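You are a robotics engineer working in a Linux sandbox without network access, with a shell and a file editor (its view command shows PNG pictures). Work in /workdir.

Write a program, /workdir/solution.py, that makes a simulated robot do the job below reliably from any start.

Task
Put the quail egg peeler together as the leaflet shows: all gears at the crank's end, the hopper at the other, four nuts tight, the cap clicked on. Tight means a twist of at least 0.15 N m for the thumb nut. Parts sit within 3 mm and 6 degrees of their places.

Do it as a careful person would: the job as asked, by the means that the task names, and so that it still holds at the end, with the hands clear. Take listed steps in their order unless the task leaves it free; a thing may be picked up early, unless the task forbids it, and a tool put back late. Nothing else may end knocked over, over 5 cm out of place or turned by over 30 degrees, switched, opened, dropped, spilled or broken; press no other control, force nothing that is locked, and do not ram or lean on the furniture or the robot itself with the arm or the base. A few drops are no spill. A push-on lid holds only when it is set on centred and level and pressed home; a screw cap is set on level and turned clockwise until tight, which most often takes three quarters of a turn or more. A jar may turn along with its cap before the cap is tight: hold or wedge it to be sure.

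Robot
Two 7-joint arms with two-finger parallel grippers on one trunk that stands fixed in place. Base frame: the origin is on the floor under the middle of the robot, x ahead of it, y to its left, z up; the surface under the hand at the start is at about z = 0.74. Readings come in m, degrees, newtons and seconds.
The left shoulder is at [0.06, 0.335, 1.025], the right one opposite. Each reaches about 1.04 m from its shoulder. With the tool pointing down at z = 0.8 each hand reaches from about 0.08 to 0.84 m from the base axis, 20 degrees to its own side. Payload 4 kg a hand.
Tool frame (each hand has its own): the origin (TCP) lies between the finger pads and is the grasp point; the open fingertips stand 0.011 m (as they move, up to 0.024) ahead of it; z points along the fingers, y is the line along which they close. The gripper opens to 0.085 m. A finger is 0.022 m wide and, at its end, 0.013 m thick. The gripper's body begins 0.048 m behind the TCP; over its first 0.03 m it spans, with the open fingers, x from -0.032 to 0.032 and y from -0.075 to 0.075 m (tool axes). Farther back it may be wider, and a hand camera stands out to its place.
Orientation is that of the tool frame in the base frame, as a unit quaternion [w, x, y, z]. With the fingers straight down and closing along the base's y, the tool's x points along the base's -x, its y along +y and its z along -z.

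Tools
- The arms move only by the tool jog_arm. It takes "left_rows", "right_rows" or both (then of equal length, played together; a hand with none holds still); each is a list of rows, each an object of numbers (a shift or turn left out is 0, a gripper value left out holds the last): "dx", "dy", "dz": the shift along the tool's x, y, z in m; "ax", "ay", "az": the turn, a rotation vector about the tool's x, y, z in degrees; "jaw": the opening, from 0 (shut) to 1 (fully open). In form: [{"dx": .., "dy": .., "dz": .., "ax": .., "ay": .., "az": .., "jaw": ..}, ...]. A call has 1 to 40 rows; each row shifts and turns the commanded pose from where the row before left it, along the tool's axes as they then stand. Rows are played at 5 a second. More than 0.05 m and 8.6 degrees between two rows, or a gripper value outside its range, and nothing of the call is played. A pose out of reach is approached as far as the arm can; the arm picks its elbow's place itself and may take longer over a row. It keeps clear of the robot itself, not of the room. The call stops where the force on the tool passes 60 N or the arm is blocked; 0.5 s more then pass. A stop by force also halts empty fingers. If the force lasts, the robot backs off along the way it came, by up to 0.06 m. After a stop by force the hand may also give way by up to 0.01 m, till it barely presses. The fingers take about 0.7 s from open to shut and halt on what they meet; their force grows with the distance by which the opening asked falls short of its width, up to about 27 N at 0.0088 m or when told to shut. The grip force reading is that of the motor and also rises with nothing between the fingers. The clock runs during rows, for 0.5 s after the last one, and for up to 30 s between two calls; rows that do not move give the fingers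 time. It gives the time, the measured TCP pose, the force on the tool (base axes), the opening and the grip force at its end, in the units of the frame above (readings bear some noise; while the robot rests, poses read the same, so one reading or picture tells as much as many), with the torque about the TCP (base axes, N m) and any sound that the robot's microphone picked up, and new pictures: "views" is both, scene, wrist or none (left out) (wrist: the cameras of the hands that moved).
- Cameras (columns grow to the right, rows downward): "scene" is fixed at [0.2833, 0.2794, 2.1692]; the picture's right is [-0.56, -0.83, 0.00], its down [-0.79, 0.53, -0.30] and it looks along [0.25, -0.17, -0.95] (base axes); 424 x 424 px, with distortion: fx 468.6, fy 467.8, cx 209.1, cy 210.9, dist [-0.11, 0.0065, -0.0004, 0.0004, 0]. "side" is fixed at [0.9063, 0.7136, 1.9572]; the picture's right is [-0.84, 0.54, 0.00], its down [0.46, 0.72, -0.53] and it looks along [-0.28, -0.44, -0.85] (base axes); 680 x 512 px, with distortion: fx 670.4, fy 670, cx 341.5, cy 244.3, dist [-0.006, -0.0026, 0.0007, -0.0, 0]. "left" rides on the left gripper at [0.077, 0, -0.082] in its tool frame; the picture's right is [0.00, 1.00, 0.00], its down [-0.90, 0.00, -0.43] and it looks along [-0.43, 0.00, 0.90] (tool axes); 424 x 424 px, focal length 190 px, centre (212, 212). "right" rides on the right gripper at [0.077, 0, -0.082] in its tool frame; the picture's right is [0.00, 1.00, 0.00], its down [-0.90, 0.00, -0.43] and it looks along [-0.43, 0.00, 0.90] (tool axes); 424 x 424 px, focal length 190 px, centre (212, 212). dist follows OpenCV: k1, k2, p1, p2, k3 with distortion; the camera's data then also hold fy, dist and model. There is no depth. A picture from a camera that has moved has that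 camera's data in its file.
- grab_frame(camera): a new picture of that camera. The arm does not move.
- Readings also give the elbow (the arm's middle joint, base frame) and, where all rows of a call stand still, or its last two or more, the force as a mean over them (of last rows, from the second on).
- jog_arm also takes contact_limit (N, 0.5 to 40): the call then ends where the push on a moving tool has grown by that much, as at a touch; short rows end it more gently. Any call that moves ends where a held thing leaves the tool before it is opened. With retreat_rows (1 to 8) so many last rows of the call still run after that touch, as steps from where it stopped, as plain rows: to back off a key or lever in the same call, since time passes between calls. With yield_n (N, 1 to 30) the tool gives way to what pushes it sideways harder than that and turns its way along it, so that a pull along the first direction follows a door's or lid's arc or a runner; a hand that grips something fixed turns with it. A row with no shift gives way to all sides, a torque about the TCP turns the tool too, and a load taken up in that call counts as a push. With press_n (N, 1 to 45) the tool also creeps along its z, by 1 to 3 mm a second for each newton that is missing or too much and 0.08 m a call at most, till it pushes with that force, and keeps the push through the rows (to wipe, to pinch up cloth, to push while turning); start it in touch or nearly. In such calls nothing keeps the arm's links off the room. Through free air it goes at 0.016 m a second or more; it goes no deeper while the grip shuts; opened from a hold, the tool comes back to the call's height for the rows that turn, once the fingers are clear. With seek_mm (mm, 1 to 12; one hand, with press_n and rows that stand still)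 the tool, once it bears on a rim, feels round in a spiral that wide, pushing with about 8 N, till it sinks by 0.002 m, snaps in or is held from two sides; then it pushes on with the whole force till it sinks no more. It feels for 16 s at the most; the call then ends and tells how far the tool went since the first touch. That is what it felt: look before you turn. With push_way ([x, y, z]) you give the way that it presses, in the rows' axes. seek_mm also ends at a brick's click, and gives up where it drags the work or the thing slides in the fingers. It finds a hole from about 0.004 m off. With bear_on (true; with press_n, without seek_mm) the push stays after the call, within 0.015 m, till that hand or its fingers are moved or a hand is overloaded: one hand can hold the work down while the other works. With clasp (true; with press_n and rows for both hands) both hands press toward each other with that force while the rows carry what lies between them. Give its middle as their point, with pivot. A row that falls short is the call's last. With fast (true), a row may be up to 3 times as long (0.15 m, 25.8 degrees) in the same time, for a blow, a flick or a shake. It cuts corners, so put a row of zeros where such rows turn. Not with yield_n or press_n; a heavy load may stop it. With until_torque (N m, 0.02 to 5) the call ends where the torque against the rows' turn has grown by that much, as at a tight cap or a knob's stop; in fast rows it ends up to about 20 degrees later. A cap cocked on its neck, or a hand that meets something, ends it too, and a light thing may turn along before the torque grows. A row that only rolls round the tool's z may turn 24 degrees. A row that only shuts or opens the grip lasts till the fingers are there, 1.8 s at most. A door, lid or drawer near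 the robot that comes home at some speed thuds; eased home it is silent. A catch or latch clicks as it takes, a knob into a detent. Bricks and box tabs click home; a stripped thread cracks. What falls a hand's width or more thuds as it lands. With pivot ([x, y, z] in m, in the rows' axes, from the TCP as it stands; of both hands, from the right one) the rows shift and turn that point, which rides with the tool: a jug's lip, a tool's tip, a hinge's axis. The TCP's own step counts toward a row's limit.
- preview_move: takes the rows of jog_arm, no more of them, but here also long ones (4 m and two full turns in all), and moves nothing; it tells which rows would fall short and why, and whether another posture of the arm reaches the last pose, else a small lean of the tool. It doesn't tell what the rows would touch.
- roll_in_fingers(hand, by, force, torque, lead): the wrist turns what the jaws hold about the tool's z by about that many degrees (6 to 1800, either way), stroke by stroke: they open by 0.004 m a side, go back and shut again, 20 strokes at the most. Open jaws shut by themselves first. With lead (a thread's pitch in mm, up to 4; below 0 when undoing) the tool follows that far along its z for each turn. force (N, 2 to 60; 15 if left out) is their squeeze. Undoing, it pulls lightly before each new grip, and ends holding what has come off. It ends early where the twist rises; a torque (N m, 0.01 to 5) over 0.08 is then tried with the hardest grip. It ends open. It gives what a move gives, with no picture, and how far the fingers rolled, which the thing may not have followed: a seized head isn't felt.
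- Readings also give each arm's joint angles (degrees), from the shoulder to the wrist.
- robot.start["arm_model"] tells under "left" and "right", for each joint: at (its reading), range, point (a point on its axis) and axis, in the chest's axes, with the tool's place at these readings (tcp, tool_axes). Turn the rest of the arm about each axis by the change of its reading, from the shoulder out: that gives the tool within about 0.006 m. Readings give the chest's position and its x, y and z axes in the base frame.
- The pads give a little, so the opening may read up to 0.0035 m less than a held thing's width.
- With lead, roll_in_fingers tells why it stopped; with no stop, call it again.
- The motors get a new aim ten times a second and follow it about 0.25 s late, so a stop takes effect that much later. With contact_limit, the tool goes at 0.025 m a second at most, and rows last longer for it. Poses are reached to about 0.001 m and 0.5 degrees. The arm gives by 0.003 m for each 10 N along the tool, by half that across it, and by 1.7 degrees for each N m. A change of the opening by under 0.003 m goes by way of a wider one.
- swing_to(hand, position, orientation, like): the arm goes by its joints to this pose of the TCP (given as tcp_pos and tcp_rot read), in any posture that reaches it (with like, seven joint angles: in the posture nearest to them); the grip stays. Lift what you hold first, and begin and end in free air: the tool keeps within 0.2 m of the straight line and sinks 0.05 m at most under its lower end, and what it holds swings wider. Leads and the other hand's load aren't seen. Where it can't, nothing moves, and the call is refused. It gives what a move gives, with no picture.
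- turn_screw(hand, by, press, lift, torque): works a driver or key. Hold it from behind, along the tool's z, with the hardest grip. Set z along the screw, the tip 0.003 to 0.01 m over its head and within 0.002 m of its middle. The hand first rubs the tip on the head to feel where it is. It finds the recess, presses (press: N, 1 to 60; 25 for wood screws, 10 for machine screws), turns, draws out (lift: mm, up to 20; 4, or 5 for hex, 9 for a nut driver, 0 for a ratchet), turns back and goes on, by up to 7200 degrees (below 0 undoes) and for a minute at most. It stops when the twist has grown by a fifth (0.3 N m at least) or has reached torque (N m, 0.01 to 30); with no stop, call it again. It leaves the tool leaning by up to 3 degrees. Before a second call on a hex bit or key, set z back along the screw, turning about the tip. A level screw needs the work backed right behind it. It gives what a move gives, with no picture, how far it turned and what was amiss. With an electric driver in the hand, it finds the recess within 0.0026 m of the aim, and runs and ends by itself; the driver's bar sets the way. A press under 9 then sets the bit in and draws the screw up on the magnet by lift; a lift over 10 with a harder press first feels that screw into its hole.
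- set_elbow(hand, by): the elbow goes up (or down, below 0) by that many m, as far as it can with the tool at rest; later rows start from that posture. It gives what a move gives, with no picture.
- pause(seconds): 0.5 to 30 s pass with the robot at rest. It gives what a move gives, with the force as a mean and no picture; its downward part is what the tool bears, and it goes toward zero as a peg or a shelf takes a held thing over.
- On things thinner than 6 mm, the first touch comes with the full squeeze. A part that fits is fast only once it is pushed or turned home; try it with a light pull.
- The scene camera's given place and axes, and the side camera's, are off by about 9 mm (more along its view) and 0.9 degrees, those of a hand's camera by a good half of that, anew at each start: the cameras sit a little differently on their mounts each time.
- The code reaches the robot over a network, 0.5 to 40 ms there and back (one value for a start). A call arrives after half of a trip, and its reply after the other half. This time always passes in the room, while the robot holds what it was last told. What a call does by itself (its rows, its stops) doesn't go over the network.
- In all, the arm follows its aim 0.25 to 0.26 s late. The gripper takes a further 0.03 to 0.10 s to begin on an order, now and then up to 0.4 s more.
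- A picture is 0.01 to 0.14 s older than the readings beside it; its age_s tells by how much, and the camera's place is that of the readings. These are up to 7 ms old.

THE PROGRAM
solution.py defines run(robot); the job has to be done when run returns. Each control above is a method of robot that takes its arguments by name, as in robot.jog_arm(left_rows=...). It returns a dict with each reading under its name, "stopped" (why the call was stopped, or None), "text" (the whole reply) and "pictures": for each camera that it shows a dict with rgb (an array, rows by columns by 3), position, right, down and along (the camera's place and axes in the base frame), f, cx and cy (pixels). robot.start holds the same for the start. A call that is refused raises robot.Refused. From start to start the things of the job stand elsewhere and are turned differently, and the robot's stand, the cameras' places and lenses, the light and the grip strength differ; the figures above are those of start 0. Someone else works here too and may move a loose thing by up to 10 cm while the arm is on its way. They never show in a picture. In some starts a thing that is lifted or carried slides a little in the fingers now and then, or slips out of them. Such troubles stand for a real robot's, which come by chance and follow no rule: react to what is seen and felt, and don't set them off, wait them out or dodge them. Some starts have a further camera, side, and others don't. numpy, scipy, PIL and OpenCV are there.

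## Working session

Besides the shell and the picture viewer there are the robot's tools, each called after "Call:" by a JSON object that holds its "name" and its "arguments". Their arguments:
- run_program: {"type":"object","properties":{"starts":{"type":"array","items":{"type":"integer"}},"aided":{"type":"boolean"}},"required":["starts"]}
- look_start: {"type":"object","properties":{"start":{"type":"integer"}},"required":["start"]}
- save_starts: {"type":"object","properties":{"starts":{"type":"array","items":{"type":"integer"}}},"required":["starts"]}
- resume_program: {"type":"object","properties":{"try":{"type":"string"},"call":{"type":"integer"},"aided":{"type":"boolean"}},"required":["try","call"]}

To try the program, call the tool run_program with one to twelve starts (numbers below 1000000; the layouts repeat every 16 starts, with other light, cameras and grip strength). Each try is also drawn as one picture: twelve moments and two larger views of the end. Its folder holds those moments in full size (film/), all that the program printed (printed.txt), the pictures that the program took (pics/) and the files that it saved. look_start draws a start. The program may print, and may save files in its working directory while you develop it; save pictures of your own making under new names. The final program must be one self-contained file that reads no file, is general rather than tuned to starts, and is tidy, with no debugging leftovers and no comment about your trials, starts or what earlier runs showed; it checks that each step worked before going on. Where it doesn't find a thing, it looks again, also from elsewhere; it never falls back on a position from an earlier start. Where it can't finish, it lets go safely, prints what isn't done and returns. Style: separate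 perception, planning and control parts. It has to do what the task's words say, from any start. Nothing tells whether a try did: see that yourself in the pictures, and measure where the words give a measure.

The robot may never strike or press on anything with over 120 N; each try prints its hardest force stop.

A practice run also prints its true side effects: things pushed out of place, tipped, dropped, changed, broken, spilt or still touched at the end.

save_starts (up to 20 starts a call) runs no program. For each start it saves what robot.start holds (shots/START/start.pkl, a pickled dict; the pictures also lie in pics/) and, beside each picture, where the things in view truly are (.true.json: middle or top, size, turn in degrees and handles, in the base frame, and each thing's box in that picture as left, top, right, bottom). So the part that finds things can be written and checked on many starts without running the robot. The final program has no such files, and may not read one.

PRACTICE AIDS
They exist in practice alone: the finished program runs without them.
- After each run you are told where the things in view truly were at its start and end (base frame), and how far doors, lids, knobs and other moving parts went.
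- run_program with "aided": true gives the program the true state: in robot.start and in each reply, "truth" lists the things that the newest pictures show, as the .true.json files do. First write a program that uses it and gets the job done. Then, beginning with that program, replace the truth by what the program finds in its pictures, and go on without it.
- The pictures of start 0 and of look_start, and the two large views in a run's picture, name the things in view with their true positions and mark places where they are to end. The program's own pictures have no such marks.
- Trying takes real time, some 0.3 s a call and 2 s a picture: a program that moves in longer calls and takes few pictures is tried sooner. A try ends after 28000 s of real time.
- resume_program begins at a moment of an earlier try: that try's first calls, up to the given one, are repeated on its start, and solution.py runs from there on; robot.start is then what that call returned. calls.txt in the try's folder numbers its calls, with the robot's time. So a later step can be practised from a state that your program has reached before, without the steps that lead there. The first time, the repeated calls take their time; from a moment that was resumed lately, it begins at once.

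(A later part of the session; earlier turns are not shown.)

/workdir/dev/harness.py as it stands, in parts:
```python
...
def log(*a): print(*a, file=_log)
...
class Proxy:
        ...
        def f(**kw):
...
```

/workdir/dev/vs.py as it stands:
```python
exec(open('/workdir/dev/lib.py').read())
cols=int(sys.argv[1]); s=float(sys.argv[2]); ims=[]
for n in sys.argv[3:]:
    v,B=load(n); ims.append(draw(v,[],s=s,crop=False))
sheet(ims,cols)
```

```bash
cd /workdir; cat > dev/f.sh <<'EOF'
#!/bin/bash
# f.sh run from_line to_line
sed -n "$2,$3p" /workdir/runs/$1/log.txt | grep -v -E '^   \[[0-9]+\] t=.*\] $' | grep -v -E "${X:-^  search|^     0\.|^     -0|picture|^  boss}" | sed -E 's/ j=\[[^]]*\]//; s/: the force on the tool changed.*/ touch/; s/ lag [0-9.]+//; s/ [0-9.]+s$//; s/-0\.0([],])/0\1/g; s/([[ ])0\.0([],])/\10\2/g; s/, /,/g' | cut -c1-${W:-170}
EOF
chmod +x dev/f.sh; echo 1201; W=230 X='^  search|^     0\.|^     -0|^  boss|refit|watch_h' dev/f.sh 028_start1201 548 1000 | grep -v '^      ' | awk '/picture/{p=$3; next} {print p, $0}' | cut -c1-220
```

```text
1201
v069 TASK 10 fitting the nut (8,) after call 238 t=551 wall 03:57:19
v069   assignment [434.0,-219.5,748.0] yaw -0.1 tilt [0,0] right cost 0.6 grip [0,0,27.0] tilt 0 skew 0
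v070   refine nut 0.90 [433.1,-219.3,748.0] yaw -0.1 tilt [0,0] 
v070    [243] t=560.3 8 r [433.9,-219.0,783.8] w=36.7 F=[0.2,0.2,-0.2] Tz=0.01 stopped in row 7 (right hand) touch
v070   feel: True off [0.8,0.3,8.6] 
v070 PRINT While fitting the nut: the fingers met something before they were round the nut.
v073   refine nut 0.89 [433.2,-219.4,748.0] yaw -0.1 tilt [0,0] 
v073   refine nut 0.88 [426.7,-269.7,748.0] yaw 4.4 tilt [0,0] 
v073   refine nut 0.71 [439.5,-219.1,753.8] yaw -175.6 tilt [2.1,-47.0] 
v073   refine nut 0.68 [433.1,-269.6,753.7] yaw -176.5 tilt [-0.3,-47.0] 
v073   make_out nut near [433.0,-219.0] [433.2,-219.4,748.0] yaw -0.1 tilt [0,0] 
v076   refine nut 0.52 [597.6,-38.2,782.4] yaw 151.9 tilt [-13.5,-86.1] 
v076   refine nut 0.45 [592.8,-96.1,793.0] yaw -165.4 tilt [9.2,-56.8] 
v076   refine nut 0.49 [601.0,-35.6,794.1] yaw -172.9 tilt [8.6,-86.5] 
v076   refine nut 0.47 [593.6,-57.1,797.4] yaw -147.5 tilt [39.2,-60.4] 
v076   make_out nut near [544.0,-37.0] NONE
v079   refine nut 0.71 [427.8,-212.3,759.6] yaw 44.1 tilt [64.6,62.6] 
v079   refine nut 0.90 [433.6,-218.5,748.0] yaw 1.7 tilt [0,0] 
v082   refine nut 0.48 [438.3,-217.1,770.1] yaw -38.1 tilt [70.8,-55.5] 
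v082   refine nut 0.74 [438.5,-226.9,755.4] yaw 95.1 tilt [-57.7,-41.2] 
v082   make_out nut near [573.0,-286.0] [438.5,-226.9,755.4] yaw 95.1 tilt [-57.7,-41.2] 
v082   assignment [447.2,-427.5,740.0] yaw 118.7 tilt [0,0] right cost 1.7 grip [0,0,27.0] tilt 0 skew 0
v083   refine nut 0.87 [447.4,-427.4,740.0] yaw 118.7 tilt [0,0] 
v083    [272] t=676.8 8 r [445.5,-426.2,770.6] w=37.0 F=[-0.7,0.2,1.3] Tz=0.0 stopped in row 8 (right hand) touch
v083   feel: True off [-1.9,1.2,3.4] 
v083 PRINT While fitting the nut: the fingers met something before they were round the nut.
v086   refine nut 0.89 [428.2,-269.2,748.0] yaw 0.1 tilt [0,0] 
v086   refine nut 0.90 [447.1,-427.4,740.0] yaw -0.1 tilt [0,0] 
v086   refine nut 0.66 [430.5,-261.0,759.6] yaw 169.2 tilt [88.4,-16.8] 
v086   refine nut 0.91 [428.2,-269.2,748.0] yaw -31.9 tilt [0,0] 
v089   refine nut 0.90 [426.9,-269.7,748.0] yaw 0.0 tilt [0,0] 
v089   refine nut 0.70 [433.2,-269.6,753.8] yaw -175.8 tilt [2.4,-46.9] 
v089   refine nut 0.63 [435.8,-275.8,759.6] yaw 55.8 tilt [-50.6,-74.4] 
v089   refine nut 0.89 [426.9,-269.7,748.0] yaw 179.9 tilt [0,0] 
v089   make_out nut near [447.0,-427.0] [426.9,-269.7,748.0] yaw 0.0 tilt [0,0] 
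v089   assignment [410.1,-309.1,748.0] yaw -1.6 tilt [0,0] right cost 1.5 grip [0,0,27.0] tilt 0 skew 0
v090   refine nut 0.88 [410.0,-310.2,748.0] yaw -1.6 tilt [0,0] 
v090   feel: False off [0.6,0,-0.1] 
v092    [299] t=746.8 11 r [479.0,51.5,857.1] w=23.4 F=[-0.4,0.5,0.3] Tz=-0.02 stopped in row 9 (right hand) touch
v092   feel: True off [-0.4,0.4,3.0] [85.4,68.4,90.0] yaw -45.1 tilt [0,0.1]
v093 TASK 11 running a nut down (8,) after call 302 t=750 wall 04:01:55
v094   feel: False off [-0.2,0.6,-0.8] 
v095 TASK 12 fitting the nut (9,) after call 313 t=822 wall 04:03:51
v095   assignment [438.5,-226.9,755.4] yaw 95.1 tilt [-57.7,-41.2] right cost 11.5 grip [-12.0,-3.0,29.0] tilt 32 skew 0
v095   righting [438.5,-226.9,755.4] yaw 125.5 tilt [-57.7,-41.2] right cost 7.5 grip [-14.0,0,24.0] tilt 33 skew 0 -> [540.0,240.0,750.6] yaw 60.0 tilt [-17.3,10.0] world tilts 38 13
v096   refine nut 0.64 [438.5,-226.4,754.8] yaw 125.5 tilt [-58.3,-41.4] 
v096   feel: False off [-0.5,0.3,0.3] 
v096    [321] t=849.7 14 r [538.1,236.1,779.4] w=23.8 F=[0,-0.5,0.7] Tz=-0.05 stopped in row 12 (right hand) touch
v096   feel: True off [0.5,1.7,6.6] [276.8,15.9,12.0] yaw -27.1 tilt [8.9,18.0]
v099   refine nut 0.88 [547.7,254.4,748.0] yaw -0.1 tilt [0,0] 
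v099   refine nut 0.71 [541.8,256.7,753.8] yaw -20.5 tilt [17.3,43.7] 
v099   refine nut 0.60 [553.8,245.5,759.6] yaw -145.5 tilt [-74.2,-51.0] 
v099   refine nut 0.88 [547.7,254.5,748.0] yaw 179.7 tilt [0,0] 
v099   make_out nut near [541.0,242.0] [547.7,254.5,748.0] yaw 179.7 tilt [0,0] 
v099   assignment [547.7,254.5,748.0] yaw 179.7 tilt [0,0] left cost 0.2 grip [0,0,27.0] tilt 0 skew 0
v100   refine nut 0.86 [547.8,254.9,748.0] yaw 179.7 tilt [0,0] 
v100   feel: False off [1.9,0,0.5] 
v102    [344] t=896.3 11 l [615.5,48.2,857.7] w=22.9 F=[0.4,-0.4,0.2] Tz=0.03 stopped in row 10 (left hand) touch
v102   feel: True off [0.3,0.9,2.9] [86.0,-68.3,89.9] yaw 74.8 tilt [0,-0.1]
v103 TASK 13 tightening a nut (9,) after call 347 t=899 wall 04:05:37
v104   feel: False off [-1.0,-0.9,0.2] 
v105    [361] t=1002.2 roll_in_fingers l [615.5,46.8,851.7] w=35.6 F=[-0.3,-0.3,-0.1] Tz=0.04 fingers rolled: 32.0 | strokes: 2 | stopped: the twist at the wrist rose to the torque asked for
v106 TASK 14 tightening a nut (8,) after call 362 t=1002 wall 04:08:42
v107   feel: False off [0.4,-0.9,0.1] 
v108    [370] t=1035.3 roll_in_fingers l [479.7,52.7,852.1] w=35.0 F=[0.7,0.3,0.5] Tz=-0.02 fingers rolled: 2.0 | strokes: 2 | stopped: the twist at the wrist rose to the torque asked for
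v109 TASK 15 tightening a nut (9,) after call 371 t=1035 wall 04:09:32
v110   feel: False off [-0.1,0.7,-0.3] 
v110    [376] t=1056.4 roll_in_fingers l [614.1,46.6,851.3] w=36.2 F=[0.2,-0.1,0.6] Tz=0.0 fingers rolled: 23.0 | strokes: 2 | stopped: the twist at the wrist rose to the torque asked for
v111 TASK 16 fitting the nut (10,) after call 377 t=1056 wall 04:10:05
v111   assignment [433.2,-219.4,748.0] yaw -0.1 tilt [0,0] left cost 1.7 grip [3.0,1.0,29.0] tilt 10 skew 0
v112   refine nut 0.05 [429.7,-219.8,748.0] yaw -0.1 tilt [0,0] 
v112 PRINT While fitting the nut: the nut is not where it was.
v115   refine nut 0.86 [445.7,-427.6,740.0] yaw 0.1 tilt [0,0] 
v115   refine nut 0.86 [445.7,-427.7,740.0] yaw 101.6 tilt [0,0] 
v115   refine nut 0.86 [445.7,-427.7,740.0] yaw 179.9 tilt [0,0] 
v115   refine nut 0.74 [446.5,-434.3,751.6] yaw -172.4 tilt [-89.2,-12.0] 
```

```bash
cd /workdir; cat src/f_planner.py
```

```text
# How much wider than a part the fingers are as they come, as they come where there is little room, and as they leave.
GRIP_PLAY, TIGHT_PLAY, RELEASE_PLAY = 0.014, 0.007, 0.008
# approach and held are the tool's poses in the part's frame before and after the fingers shut.
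Grip = namedtuple('Grip', 'approach held width cost play', defaults=[GRIP_PLAY])
Plan = namedtuple('Plan', 'cost hand grip goal')


class Step(namedtuple('Step', 'kind seat entry')):
    """A part's place in the housing, and how far above it the part may first meet something."""

    @property
    def hover(self):
        return self.entry + 0.01


TILTS, ALL_ROUND, ALONG_SHAFT = (0, -10, 10, -20, 20, -32, 32), range(0, 360, 15), (4, 32, -26, 56, -52)
CEILING = TABLE + 0.16  # above every part, loose or fitted
NUT_START, NUT_SEAT, NUT_GRIP, NUT_LEAD = 90.0, 84.0, 27.0, 1.0
STUDS = [(STUD_X * sx, STUD_Y * sy) for sx in (1, -1) for sy in (1, -1)]

# The shafts go a little toward the post, so that their gears clear the bar.
STEPS = ([Step('basket', at(0, 0, FLOOR), 0.038)]
         + [Step('plate', at(STUD_X * way, 0, FLOOR, 90), 0.038) for way in (1, -1)]
         + [Step('roller', at(1.3, 27 * way, 58), 0.02) for way in (1, -1)]
         + [Step('worm', at(1.3, 0, 66), 0.018)]
         + [Step('bar', at(STUD_X * way, 0, 76, 90), 0.022) for way in (1, -1)]
         + [Step('nut', at(x, y, NUT_START), 0.008) for x, y in STUDS]
         + [Step('hood', at(0, 0, RIM), 0.036), Step('hopper', at(RING_X, 0, 100.5), 0.016),
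            Step('gear', at(POST_X, 0, POST_FOOT), 0.072), Step('crank', at(POST_X, 0, 108), 0.024),
            Step('cap', at(POST_X, 0, 122), 0.011)])


def grips_at(point, width, depth, closings=(0, 180), cost=0.0, tilts=TILTS, skews=(0,)):
    """Grips from above on a point of a part, with the fingertips depth below it; all in mm.
    They may tilt about the line along which they close, or be skewed across it."""
    point, grips = np.array(point) * MM, []
    for closing, tilt, skew in itertools.product(closings, tilts, skews):
        rot = turn(Z, closing) @ DOWN @ turn(Y, tilt)
        ahead = (depth - 11 * abs(rot[2, 0])) / -rot[2, 2] * MM
        held = Pose(point + rot[:, 2] * (ahead - finger_tip(width * MM)), rot)
        grips.append(Grip(held.turned(turn(rot[:, 0], skew), point), held, width * MM,
                          cost + (tilt / 15) ** 2 + (skew / 3) ** 2))
    return grips


GRIPS = {
    'housing': [g for x in (-50, -25, 0, 25, 50) for way in SIGNS for g in grips_at((x, 56.5 * way, 42), 9, 14)]
    + [g for y in (-25, 0, 25) for g in grips_at((-108, y, 40), 4, 14, (90, 270), 1)],
    'basket': grips_at((0, 0, 22), 10, 14),
    'plate': [g for x in (0, -27, 27) for g in grips_at((x, 0, 53), 12, 10.5, cost=abs(x) / 7,
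                                                         skews=(0, -3, 3, -6, 6, -9, 9, -12, 12))],
    'roller': [g for x in ALONG_SHAFT for depth, cost in ((7.5, 0), (3.5, 6))
               for g in grips_at((x, 0, 0), 20, depth, cost=cost + abs(x - 4) / 3)],
    'worm': [g for x in ALONG_SHAFT for g in grips_at((x, 0, 0), 21.5, 5, cost=abs(x - 4) / 3, tilts=TILTS[:3])],
    'bar': [g for x in (-28, 28, -38, 38) for depth, cost in ((5, 0), (2.5, 6))
            for g in grips_at((x, 0, 4), 18, depth, cost=cost + abs(x) / 20, tilts=TILTS[:5])],
    'nut': grips_at((0, 0, 9), 23.2, 6, ALL_ROUND) + grips_at((0, 0, 11), 23.2, 4.5, ALL_ROUND, 2, TILTS[:5])
    + grips_at((0, 0, 12), 23.2, 2.5, ALL_ROUND, 5, TILTS[:1]),
    'hood': [g for c in ALL_ROUND for g in grips_at((RING_X, 0, 62), 46, 7.5, (c,), 3 * (turn(Z, c)[0, 0]) ** 2)],
    'hopper': grips_at((0, 0, 41.5), 58, 8, ALL_ROUND),
    'gear': grips_at((0, 0, 41), 20, 10, ALL_ROUND),
    'crank': [g for c in (0, -20, 20) for g in grips_at((0, 0, 9), 21.3, 6, (c, c + 180), abs(c) / 15)]
    + grips_at((0, 0, 12), 21.3, 2.3, ALL_ROUND, 8, TILTS[:3]) + grips_at((52, 0, 26), 17.6, 12, ALL_ROUND, 4),
    'cap': grips_at((0, 0, 9), 18, 6, ALL_ROUND) + grips_at((0, 0, 12), 18, 2.5, ALL_ROUND, 5, TILTS[:1]),
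}


def grips_round(point, closing, width, depths=(1, 2.5, 4, 6), length=6):
    """Grips from all sides that close along one line through a point, with the fingertips some depths past it.
    The pads meet the part over a length along its z; all in mm."""
    grips, start = [], unit(cross(closing, X + Y + Z))
    for way, pitch, depth, aside in itertools.product(SIGNS, range(0, 360, 6), depths, (0, -3.5, 3.5, -7, 7)):
        along = turn(closing, pitch) @ start
        rot = np.c_[cross(closing * way, along), closing * way, along]
        held = Pose(np.array(point) * MM, rot) @ at(x=aside, z=depth - finger_tip(width * MM) / MM)
        shallow = max(8 - depth - abs(along[2]) * length / 2, 0)
        grips.append(Grip(held, held, width * MM, (shallow / 2) ** 2 + (aside / 5) ** 2))
    return grips


# The grips by which a toppled part is turned about the line along which they close.
RIGHTING_GRIPS = {
    'nut': grips_round((0, 0, 9), Y, 23.2), 'cap': grips_round((0, 0, 8), Y, 18),
    'hopper': grips_round((0, 0, 41.5), Y, 58, (4, 8)) + grips_round((0, 0, 7), Y, 34.2, (4, 8)),
    'gear': grips_round((0, 0, 41), Y, 20), 'crank': grips_round((52, 0, 26), X, 17.6),
    'plate': grips_round((0, 0, 33), Z, 66, (-2, 1, 3), 0)
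    + [g for way in SIGNS for g in grips_round((38 * way, 0, 40), Y, 12, (10,))],
    'hood': [g for closing in (X, Y) for g in grips_round((RING_X, 0, 63), closing, 46, (2.5, 6))]
    + [g for x in SIGNS for y in SIGNS for g in grips_round((50 * x, 54.4 * y, 16), Y, 3.3, (10,))],
}


def variants(kind, pose):
    """The poses that are the same to a part as a given one."""
    yaws = ALL_ROUND if ROUND.get(kind) is Z else (0, 180) if kind in TWO_WAY else (0,)
    return [pose @ at(yaw=yaw) for yaw in yaws]


def clearance(shape, pose, bodies, limit=0.012):
    """The narrowest gap between a shape and some bodies, up to a limit."""
    gap = limit
    for body in bodies:
        other, there = body.shape, body.place().inv() @ pose
        if (other.near(there(shape.middle), shape.radius + limit)
                and shape.near(there.inv()(other.middle), other.radius + limit)):
            gap = min(gap, other.distance(there(shape.cloud), limit), shape.distance(there.inv()(other.cloud), limit))
    return gap


def lowest(shape, pose):
    return pose(shape.points)[:, 2].min()


def headroom(grip, shape, pose):
    """How far the gripper stays above the ground on which a part stands that it holds."""
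    return lowest(gripper_shape(round(grip.width / MM), camera=True), pose @ grip.held) - lowest(shape, pose)


def lying_grips(part):
    """The grips by which a toppled part can be taken up from where it lies."""
    return [g for g in RIGHTING_GRIPS[part.kind]
            if part.pose.rot[2] @ g.held.rot[:, 2] < -0.45 and headroom(g, part.shape, part.pose) > 0.002]


def turning_grips(part, rest):
    """The grips by which a toppled part can be taken up and let go near a rest. Each is given as
    holding the part after it has fallen into that rest."""
    goal, holds, grips = resting(part.kind, rest, 0), lying_grips(part), []
    for share in (0, 0.5, 1):
        landing = goal @ Pose(rot=turn(cross(-part.pose.rot[2], rest), BASINS[part.kind] * share))
        landing = landing.shifted(-Z * lowest(part.shape, landing))
        for grip in holds:
            drop = max(0.0015 - headroom(grip, part.shape, landing), 0)
            tool = landing.shifted(Z * drop) @ grip.held
            if drop < 0.006 and tool.rot[2, 2] < -0.35:
                cost = grip.cost + 2 * share ** 2 + (drop / 0.002) ** 2
                grips.append(grip._replace(held=goal.inv() @ tool, cost=cost))
    return grips


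def crowding(width, tool, bodies):
    """A cost for how near the gripper comes to the table and to some bodies."""
    shape = gripper_shape(round(width / MM), camera=True)
    gap = min(clearance(shape, tool, bodies, 0.005), lowest(shape, tool) - TABLE) / MM
    return ((5 - gap) / 2.5) ** 2 if gap > 0.7 else math.inf


class Planner:
    """Chooses hands, grips, ways and spots."""

    def __init__(self, scene, reach):
        self.scene, self.reach = scene, reach
        self.failed = []  # the hands and tool poses of grips that have come to nothing

    def _strain(self, hand, pos, rot, hover):
        """The cost of tool poses that are come to from a height above them."""
        strain, camera, wrist = self.reach[hand].strain, pos + rot @ CAMERA.pos, pos - rot[..., 2] * 0.25
        sides = self.scene.bench[:, 1]
        outside = np.maximum(np.abs(wrist[..., 1] - (sides.min() + sides.max()) / 2) - np.ptp(sides) / 2, 0)
        outside += np.maximum(self.scene.behind(wrist), 0)
        return ((strain(pos, rot) + strain(pos + Z * hover, rot)) / 2 + (1 + rot[..., 2, 2]) * 12
                + (np.maximum(self.scene.behind(camera), 0) / 0.015) ** 2
                + (outside / 0.02) ** 2 * np.clip((CEILING + 0.06 - wrist[..., 2]) / 0.05, 0, 1))

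    def _around(self, part):
        """What the fingers must clear at a goal. At the worm's they come to rest on the rollers."""
        rollers = self.scene.fitted('roller') if part.kind == 'worm' else []
        return self.scene.standing(part, *rollers)

    def _room(self, place, grip):
        """A cost for how little room a grip has, and the play with which the fingers can come."""
        for extra, play in ((0, GRIP_PLAY), (10, TIGHT_PLAY)):
            cost = extra + crowding(grip.width + play, place @ grip.approach, self.scene.standing())
            if cost < math.inf:
                break
        return cost, play

    def transfer(self, part, goals, hover, tools, hands, grips=None):
        """The best hand and grip to take a part to one of some goals, or None.
        hands gives a cost for each hand that may be used."""
        grips, place = grips or GRIPS[part.kind], part.place()
        (pick_pos, pick_rot), (held_pos, held_rot) = (
            (np.array([p.pos for p in poses]), np.array([p.rot for p in poses]))
            for poses in ([place @ g.approach for g in grips], [g.held for g in grips]))
        costs = []
        for hand, extra in hands.items():
            first = extra + np.array([g.cost for g in grips]) + self._strain(hand, pick_pos, pick_rot, 0.008)
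            for tool in (tool for other, tool in self.failed if other == hand):
                same = (pick_rot * tool.rot).sum((1, 2)) > 2.9
                first += (norm(pick_pos - tool.pos) < 0.02) * (1 + 3 * same)
            rolls_there = self.reach[hand].posture(pick_pos, pick_rot)[2]
            first += np.abs(rolls_there - self.reach[hand].posture(tools[hand].pos, tools[hand].rot)[2]) / 100
            for goal in goals:
                pos, rot = goal(held_pos), goal.rot @ held_rot
                costs.append(first + self._strain(hand, pos, rot, hover)
                             + np.abs(self.reach[hand].posture(pos, rot)[2] - rolls_there) / 200)
        costs = np.reshape(costs, (len(hands), len(goals), len(grips)))
        at_pick = functools.lru_cache(None)(lambda k: self._room(place, grips[k]))
        best, budget = Plan(math.inf, None, None, None), 200
        for h, j, k in zip(*np.unravel_index(np.argsort(costs, axis=None), costs.shape)):
            if costs[h, j, k] >= best.cost or budget <= (0 if best.hand else -400):
                break
            cost, play = at_pick(k)
            cost += costs[h, j, k]
            if cost < best.cost:
                budget -= 1
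                cost += crowding(grips[k].width + RELEASE_PLAY, goals[j] @ grips[k].held, self._around(part))
                if cost < best.cost:
                    best = Plan(cost, list(hands)[h], grips[k]._replace(play=play), goals[j])
        return best if best.hand else None

    def delivery(self, part, width, goals, hover, tool):
        """The best of some goals for a part as it lies in the hand, or None."""
        hand, best = part.parent, (math.inf, None)
        posture = self.reach[hand].posture
        for goal in goals:
            there = goal @ part.pose.inv()
            cost = self._strain(hand, there.pos, there.rot, hover)
            cost += abs(posture(there.pos, there.rot)[2] - posture(tool.pos, tool.rot)[2]) / 60
            if cost < best[0]:
                cost += crowding(width + RELEASE_PLAY, there, self._around(part))
                best = min(best, (cost, goal), key=by_score)
        return best[1]

    def assignment(self, kind, goal_sets, hover, tools, hands):
        """The part and the plan for the first of some places, such that the others can be served too."""
        parts = self.scene.loose(kind)
        plans = [[self.transfer(part, goals, hover, tools, hands) for part in parts]
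                 for goals in goal_sets[:len(parts)]]
        order = min(itertools.permutations(range(len(parts)), len(plans)), key=lambda order: sum(
            plans[k][j].cost if plans[k][j] else 100 if k else 1000 for k, j in enumerate(order)))
        return parts[order[0]], plans[0][order[0]]

    def driver(self, point, hands):
        """The hand that can best point down at a place."""
        def cost(hand):
            tool = self.reach[hand].leaned(self.reach[hand].pose(point, -Z, 0), longest=0.728)
            return hands[hand] + float(self._strain(hand, tool.pos, tool.rot, 0)) + 3 * angle(tool.rot[:, 2], -Z)

        return min(hands, key=cost)

    def viewpoint(self, hand, target, distance, roll, pitch=0):
        """A tool pose, clear of everything, that shows a target in the free part of the picture."""
        reach = self.reach[hand]
        pose = reach.pose(target + Z * 0.2, -Z, roll) @ Pose(rot=turn(Y, -pitch))
        for _ in range(6):
            ray = pose.rot @ CAMERA.rot @ unit([0, -0.3, 1])
            pose = Pose(target - ray * distance - pose.rot @ CAMERA.pos, pose.rot)
            pose = reach.leaned(pose.shifted(Z * max(CEILING - lowest(gripper_shape(85, camera=True), pose), 0)))
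        return pose

    def route(self, hand, start, roll, goal, width, load=None):
        """A way to a goal, in three legs: up, across at a safe height, and down."""
        reach, bodies = self.reach[hand], self.scene.standing()
        shapes = [(gripper_shape(round(width / MM), camera=True), Pose())] + ([(load.shape, load.pose)] if load else [])
        floor = CEILING - 0.005 if norm((goal.pos - start.pos)[:2]) > 0.05 else TABLE + 0.02
        for height in np.arange(0.8, 1.1, 0.012):
            first, last = (reach.leaned(p.shifted(Z * (height - p.pos[2]))) if p.pos[2] < height else p
                           for p in (start, goal))
            across = reach.sweep(first, roll, last)
            checks = [a.toward(b, share) for a, b in zip([first] + across, across) for share in (0, 0.5)] + [last]
            if (all(lowest(s, p @ offset) > floor for p in checks for s, offset in shapes)
                    and all(clearance(s, p @ offset, bodies) >= 0.012 for p in checks for s, offset in shapes)):
                break
        return [first] * (first is not start), across, [goal] * (last is not goal)

    def spots(self, part, near, down=-Z):
        """For each free and level place, those near a point first, the poses in which a part can be put down there."""
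        scene, shape, rest = self.scene, part.shape, resting(part.kind, down, TABLE)
        rest = rest.shifted(-rest(shape.middle) * [1, 1, 0])
        others = [b for b in scene.standing(part) if b.kind != 'board']
        outlines = [outline_of((b.shape, b.pose)) for b in scene.boards]

        def placed(pose):
            points = pose(shape.cloud)
            gaps = [beyond(outline, points) for outline in outlines]
            on_board = any(gap.max() < -0.008 for gap in gaps)
            if beyond(scene.bench, points).max() < -0.008 and (on_board or all(gap.min() > 0.022 for gap in gaps)):
                pose = pose.shifted(Z * BOARD * on_board)
                if clearance(shape, pose, others, 0.035) >= 0.035:
                    return pose
            return None

        grid = np.mgrid[0.3:0.8:0.03, -0.45:0.55:0.03, :1].reshape(3, -1).T
        grid = grid[np.min([r.posture(grid + Z * (TABLE + 0.06), DOWN)[0] for r in self.reach.values()], axis=0) < 0.69]
        for spot in grid[np.argsort(norm((grid - near)[:, :2]))]:
            if any(placed(Pose(spot, turn(Z, yaw)) @ rest) for yaw in (0, 90)):
                yield list(filter(None, (placed(Pose(spot, turn(Z, yaw)) @ rest) for yaw in ALL_ROUND)))

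    def relay(self, part, near, tools, hands, way_on):
        """A plan to put a part down as it lies, such that there is then a way on for it, or None."""
        rank, down = nearest_rest(part)
        grips = lying_grips(part) if rank else GRIPS[part.kind]
        for k, stops in enumerate(itertools.islice(self.spots(part, near, down), 0, 40 * bool(grips), 2)):
            stops = stops[7 * k % len(stops):][:3] if rank else stops
            plan = self.transfer(part, stops, 0.02, tools, hands, grips)
            if plan:
                before, part.pose = part.pose, plan.goal
                onward, part.pose = way_on(part, dict.fromkeys(self.reach, 0)), before
                if onward:
                    return plan
        return None

    def righting(self, part, tools, hands):
        """A plan to turn a toppled part so far that it falls into a rest nearer to upright, or None.
        The part's pose is changed for an equal one that suits the grip."""
        rank, down = nearest_rest(part)
        start, yaws = part.pose, (0, 180) if part.kind in TWO_WAY else (0,)
        if ROUND.get(part.kind) is Z:
            yaws = range(0, 180, 30) if tilt_of(part) > 170 else [heading(down)]
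        for rest, yaw in itertools.product(RESTS[part.kind][:max(rank, 1)], yaws):
            part.pose = start @ at(yaw=yaw)
            grips = turning_grips(part, rest)
            spots = itertools.islice(self.spots(part, part.pose.pos, rest), 0, 60 * bool(grips), 4)
            plans = list(filter(None, (self.transfer(part, stops, 0.02, tools, hands, grips) for stops in spots)))
            if plans:
                cost, hand, grip, goal = min(plans, key=by_score)
                return Plan(cost, hand, grip._replace(held=grip.approach), goal @ grip.held @ grip.approach.inv())
        return None

    def detour(self, part, goals, hover, tools, hands):
        """A plan that brings a part a step nearer to being taken to one of some goals, or None."""
        def way_on(part, hands):
            if nearest_rest(part)[0]:
                return self.righting(part, tools, hands)
            return self.transfer(part, goals, hover, tools, hands)

        start = part.pose
        plan = self.righting(part, tools, hands) if part.kind in RESTS and tilt_of(part) > 10 else None
        plan = plan or self.relay(part, (start.pos + goals[0].pos) / 2, tools, hands, way_on)
        if not plan:
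            part.pose = start
        return plan

    def burden(self, shifts):
        """How hard the rest of the job is to reach with the housing slid by each of some shifts."""
        def excess(points, easy, scale):
            stretches = np.array([reach.posture(points, DOWN)[0] for reach in self.reach.values()])
            return (np.maximum(stretches - easy, 0) / scale) ** 2

        housing = self.scene.housing.pose
        cost = sum(excess(housing(at(x, y, NUT_START + NUT_GRIP).pos) + shifts, 0.675, 0.015).min(0) for x, y in STUDS)
        for step in STEPS:
            grip = GRIPS[step.kind][0].held.pos
            picks = sum(excess(b.pose([grip]), 0.69, 0.03) for b in self.scene.loose(step.kind)[:1])
            cost += (excess(housing(step.seat(grip) + Z * step.hover) + shifts, 0.69, 0.03) + picks).min(0)
        return cost

    def housing_spot(self):
        """Where to slide the housing to bring its places within reach, or None if it may stay."""
        housing, scene = self.scene.housing, self.scene
        shifts = np.mgrid[-0.2:0.06:0.008, -0.12:0.121:0.008, :1].reshape(3, -1).T
        costs = self.burden(shifts) + norm(shifts) / 0.06 + 3
        bench, best = scene.bench, (self.burden(np.zeros((1, 3)))[0], None)
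        feet = np.array([at(x, y).pos for x, y in STUDS])
        limits = [(b, min(0.012, clearance(housing.shape, housing.pose, [b]) - 0.001)) for b in scene.bodies(housing)]
        for k in np.argsort(costs):
            goal = housing.pose.shifted(shifts[k])
            if costs[k] >= best[0]:
                break
            if beyond(bench, goal(feet)).max() > -0.004:
                continue
            way = [housing.pose.toward(goal, t) for t in np.linspace(1, 0, 10)[:-1]]
            if all(clearance(housing.shape, p, [b]) >= limit for p in way for b, limit in limits):
                cost = costs[k] + ((0.04 - clearance(housing.shape, goal, scene.loose(), 0.04)) / 0.012) ** 2
                best = min(best, (cost, goal), key=by_score)
        return best[1]

    def pull(self, goal, tools, hands):
        """A plan to slide the housing, held near the line along which its middle goes."""
        housing = self.scene.housing
        way = unit(housing.pose.rot.T @ (goal.pos - housing.pose.pos))
        grips = [g._replace(cost=g.cost + (cross(g.held.pos - X * 0.008, way)[2] / 0.015) ** 2)
                 for g in GRIPS['housing']]
        return self.transfer(housing, [goal], 0, tools, hands, grips)
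```

```bash
cd /workdir; export OMP_NUM_THREADS=1; X='^  search [^n]|^     -0|picture' dev/f.sh 028_start1201 1 330 | sed -n '/search nut/,/TASK 1 /p' | grep -v '^     0\.[0-5]' | cut -c1-150 | tail -75; python dev/vs.py 3 1.25 028_start1201/v070 028_start1201/v083 028_start1201/v009 028_start1201/v072 028_start1201/v081 028_start1201/v096
```

```text
  make_out nut near [447.0,-426.0] [447.2,-427.5,740.0] yaw 118.7 tilt [0,0] 
  search nut
     0.91 [434.1,-219.3,747.6] yaw -0.1 tilt [1.2,0.1] 
     0.90 [433.0,-260.5,747.3] yaw -0.1 tilt [0.3,0.1] 
  search nut
     0.69 [432.7,-208.6,755.7] yaw -75.8 tilt [87.0,12.8] 
     0.67 [438.1,-269.3,756.2] yaw 124.2 tilt [-72.8,-44.3] 
  search nut
     0.74 [428.0,-256.7,752.9] yaw -41.0 tilt [31.2,35.9] 
     0.74 [429.1,-215.5,752.1] yaw -40.4 tilt [29.7,37.6] 
  search nut
     0.67 [434.0,-219.6,765.5] yaw -179.9 tilt [-168.6,59.2] 
     0.64 [433.1,-260.6,765.3] yaw 179.3 tilt [127.4,-126.0] 
  refit nut 0.91 n=120 [434.1,-219.3,747.6] yaw -0.1 tilt [1.2,0.1] moved [0,0,0] [0,0,0] 
  boss 0.09
  refine nut 0.90 [434.0,-219.5,748.0] yaw -0.1 tilt [0,0] 
  refit nut 0.90 n=113 [433.0,-260.5,747.3] yaw -0.1 tilt [0.3,0.1] moved [0,0,0] [0,0,0] 
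  boss 0.10
  refine nut 0.89 [432.9,-260.7,748.0] yaw -0.1 tilt [0,0] 
  refit nut 0.89 n=116 [432.8,-259.9,747.4] yaw -38.2 tilt [3.6,1.0] moved [1.0,-0.2,-3.3] [-26.9,-35.6,1.7] 
  boss 0.11
  refine nut 0.89 [432.9,-260.7,748.0] yaw -38.2 tilt [0,0] 
  refit nut 0.73 n=142 [428.9,-215.6,752.2] yaw -40.1 tilt [29.4,41.0] moved [0.1,0.1,-0.1] [0.6,2.7,1.8] 
  refine nut 0.70 [429.0,-216.1,753.7] yaw -39.4 tilt [27.1,38.4] 
  make_out nut near [431.0,-260.0] [434.0,-219.5,748.0] yaw -0.1 tilt [0,0] 
  search nut
  search nut
  search nut
  search nut
  make_out nut near [559.0,159.0] NONE
  search nut
  search nut
  search nut
  search nut
  make_out nut near [718.0,-459.0] NONE
  search nut
  search nut
  search nut
  search nut
  make_out nut near [684.0,-459.0] NONE
     0.62 [412.9,72.2,740.0] yaw 0.2 tilt [0.2,0.7] 
     0.86 [412.3,72.4,739.6] yaw 0.2 tilt [1.1,-0.8] 
     0.68 [414.1,64.1,746.6] yaw 103.7 tilt [-85.3,-23.8] 
     0.67 [416.6,76.9,751.1] yaw 53.7 tilt [102.9,-93.9] 
     0.84 [412.1,72.2,753.9] yaw 179.8 tilt [-88.9,155.2] 
  refit cap 0.86 n=101 [412.3,72.4,739.6] yaw 0.2 tilt [1.1,-0.8] moved [0,0,0] [0,0,0] 
  refine cap 0.84 [412.1,72.2,740.0] yaw 0.2 tilt [0,0] 
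  refit cap 0.84 n=101 [412.1,72.2,753.7] yaw 179.8 tilt [-126.0,126.1] moved [0,0.1,-0.2] [0.7,-0.3,0] 
  refine cap 0.84 [412.1,72.2,753.7] yaw 179.8 tilt [-126.0,126.1] 
  refit cap 0.75 n=119 [414.1,64.2,746.1] yaw 104.7 tilt [-84.2,-23.2] moved [0,0.1,-0.3] [1.2,0.3,-0.2] 
  refine cap 0.69 [414.0,63.7,749.0] yaw 15.2 tilt [-86.8,-23.6] 
  refit cap 0.83 n=109 [412.2,72.3,753.6] yaw 57.9 tilt [75.9,-161.0] moved [-0.9,-0.6,0.5] [30.6,-24.1,5.2] 
  refine cap 0.72 [411.9,72.3,757.2] yaw 57.9 tilt [168.6,63.0] 
  make_out cap near [412.0,74.0] [412.1,72.2,740.0] yaw 0.2 tilt [0,0] 
  survey 
      housing [610.7,-19.8,740.0] yaw 88.1 tilt [-0.3,0.2]
      board [573.3,-286.2,740.0] yaw 1.2 tilt [0,0]
      board [572.7,285.4,740.0] yaw -2.8 tilt [0,0]
      basket [531.0,297.1,748.0] yaw 104.3 tilt [0,0]
      roller [570.9,-286.7,766.0] yaw -88.6 tilt [0,0]
      roller [617.0,-285.7,766.0] yaw -88.7 tilt [0,0]
      hood [675.2,323.5,748.0] yaw -92.6 tilt [0,0]
      plate [717.3,-221.7,748.0] yaw 91.4 tilt [0,0]
      plate [719.9,-345.6,748.0] yaw 90.9 tilt [0,0]
      worm [662.7,-284.5,766.0] yaw -88.6 tilt [0,0]
      bar [525.7,-287.8,756.0] yaw 91.2 tilt [0,0]
      bar [481.3,-288.8,756.0] yaw 91.2 tilt [0,0]
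      hopper [684.3,192.0,748.0] yaw 0.6 tilt [0,0]
      gear [573.2,166.7,748.0] yaw 3.7 tilt [0,0]
      crank [386.0,372.9,748.0] yaw -13.6 tilt [0,0]
      nut [410.1,-309.1,748.0] yaw -1.6 tilt [0,0]
      nut [447.2,-427.5,740.0] yaw 118.7 tilt [0,0]
      nut [434.0,-219.5,748.0] yaw -0.1 tilt [0,0]
      cap [412.1,72.2,740.0] yaw 0.2 tilt [0,0]
TASK 1 bringing the housing within reach () after call 74 t=263 wall 03:50:40
```

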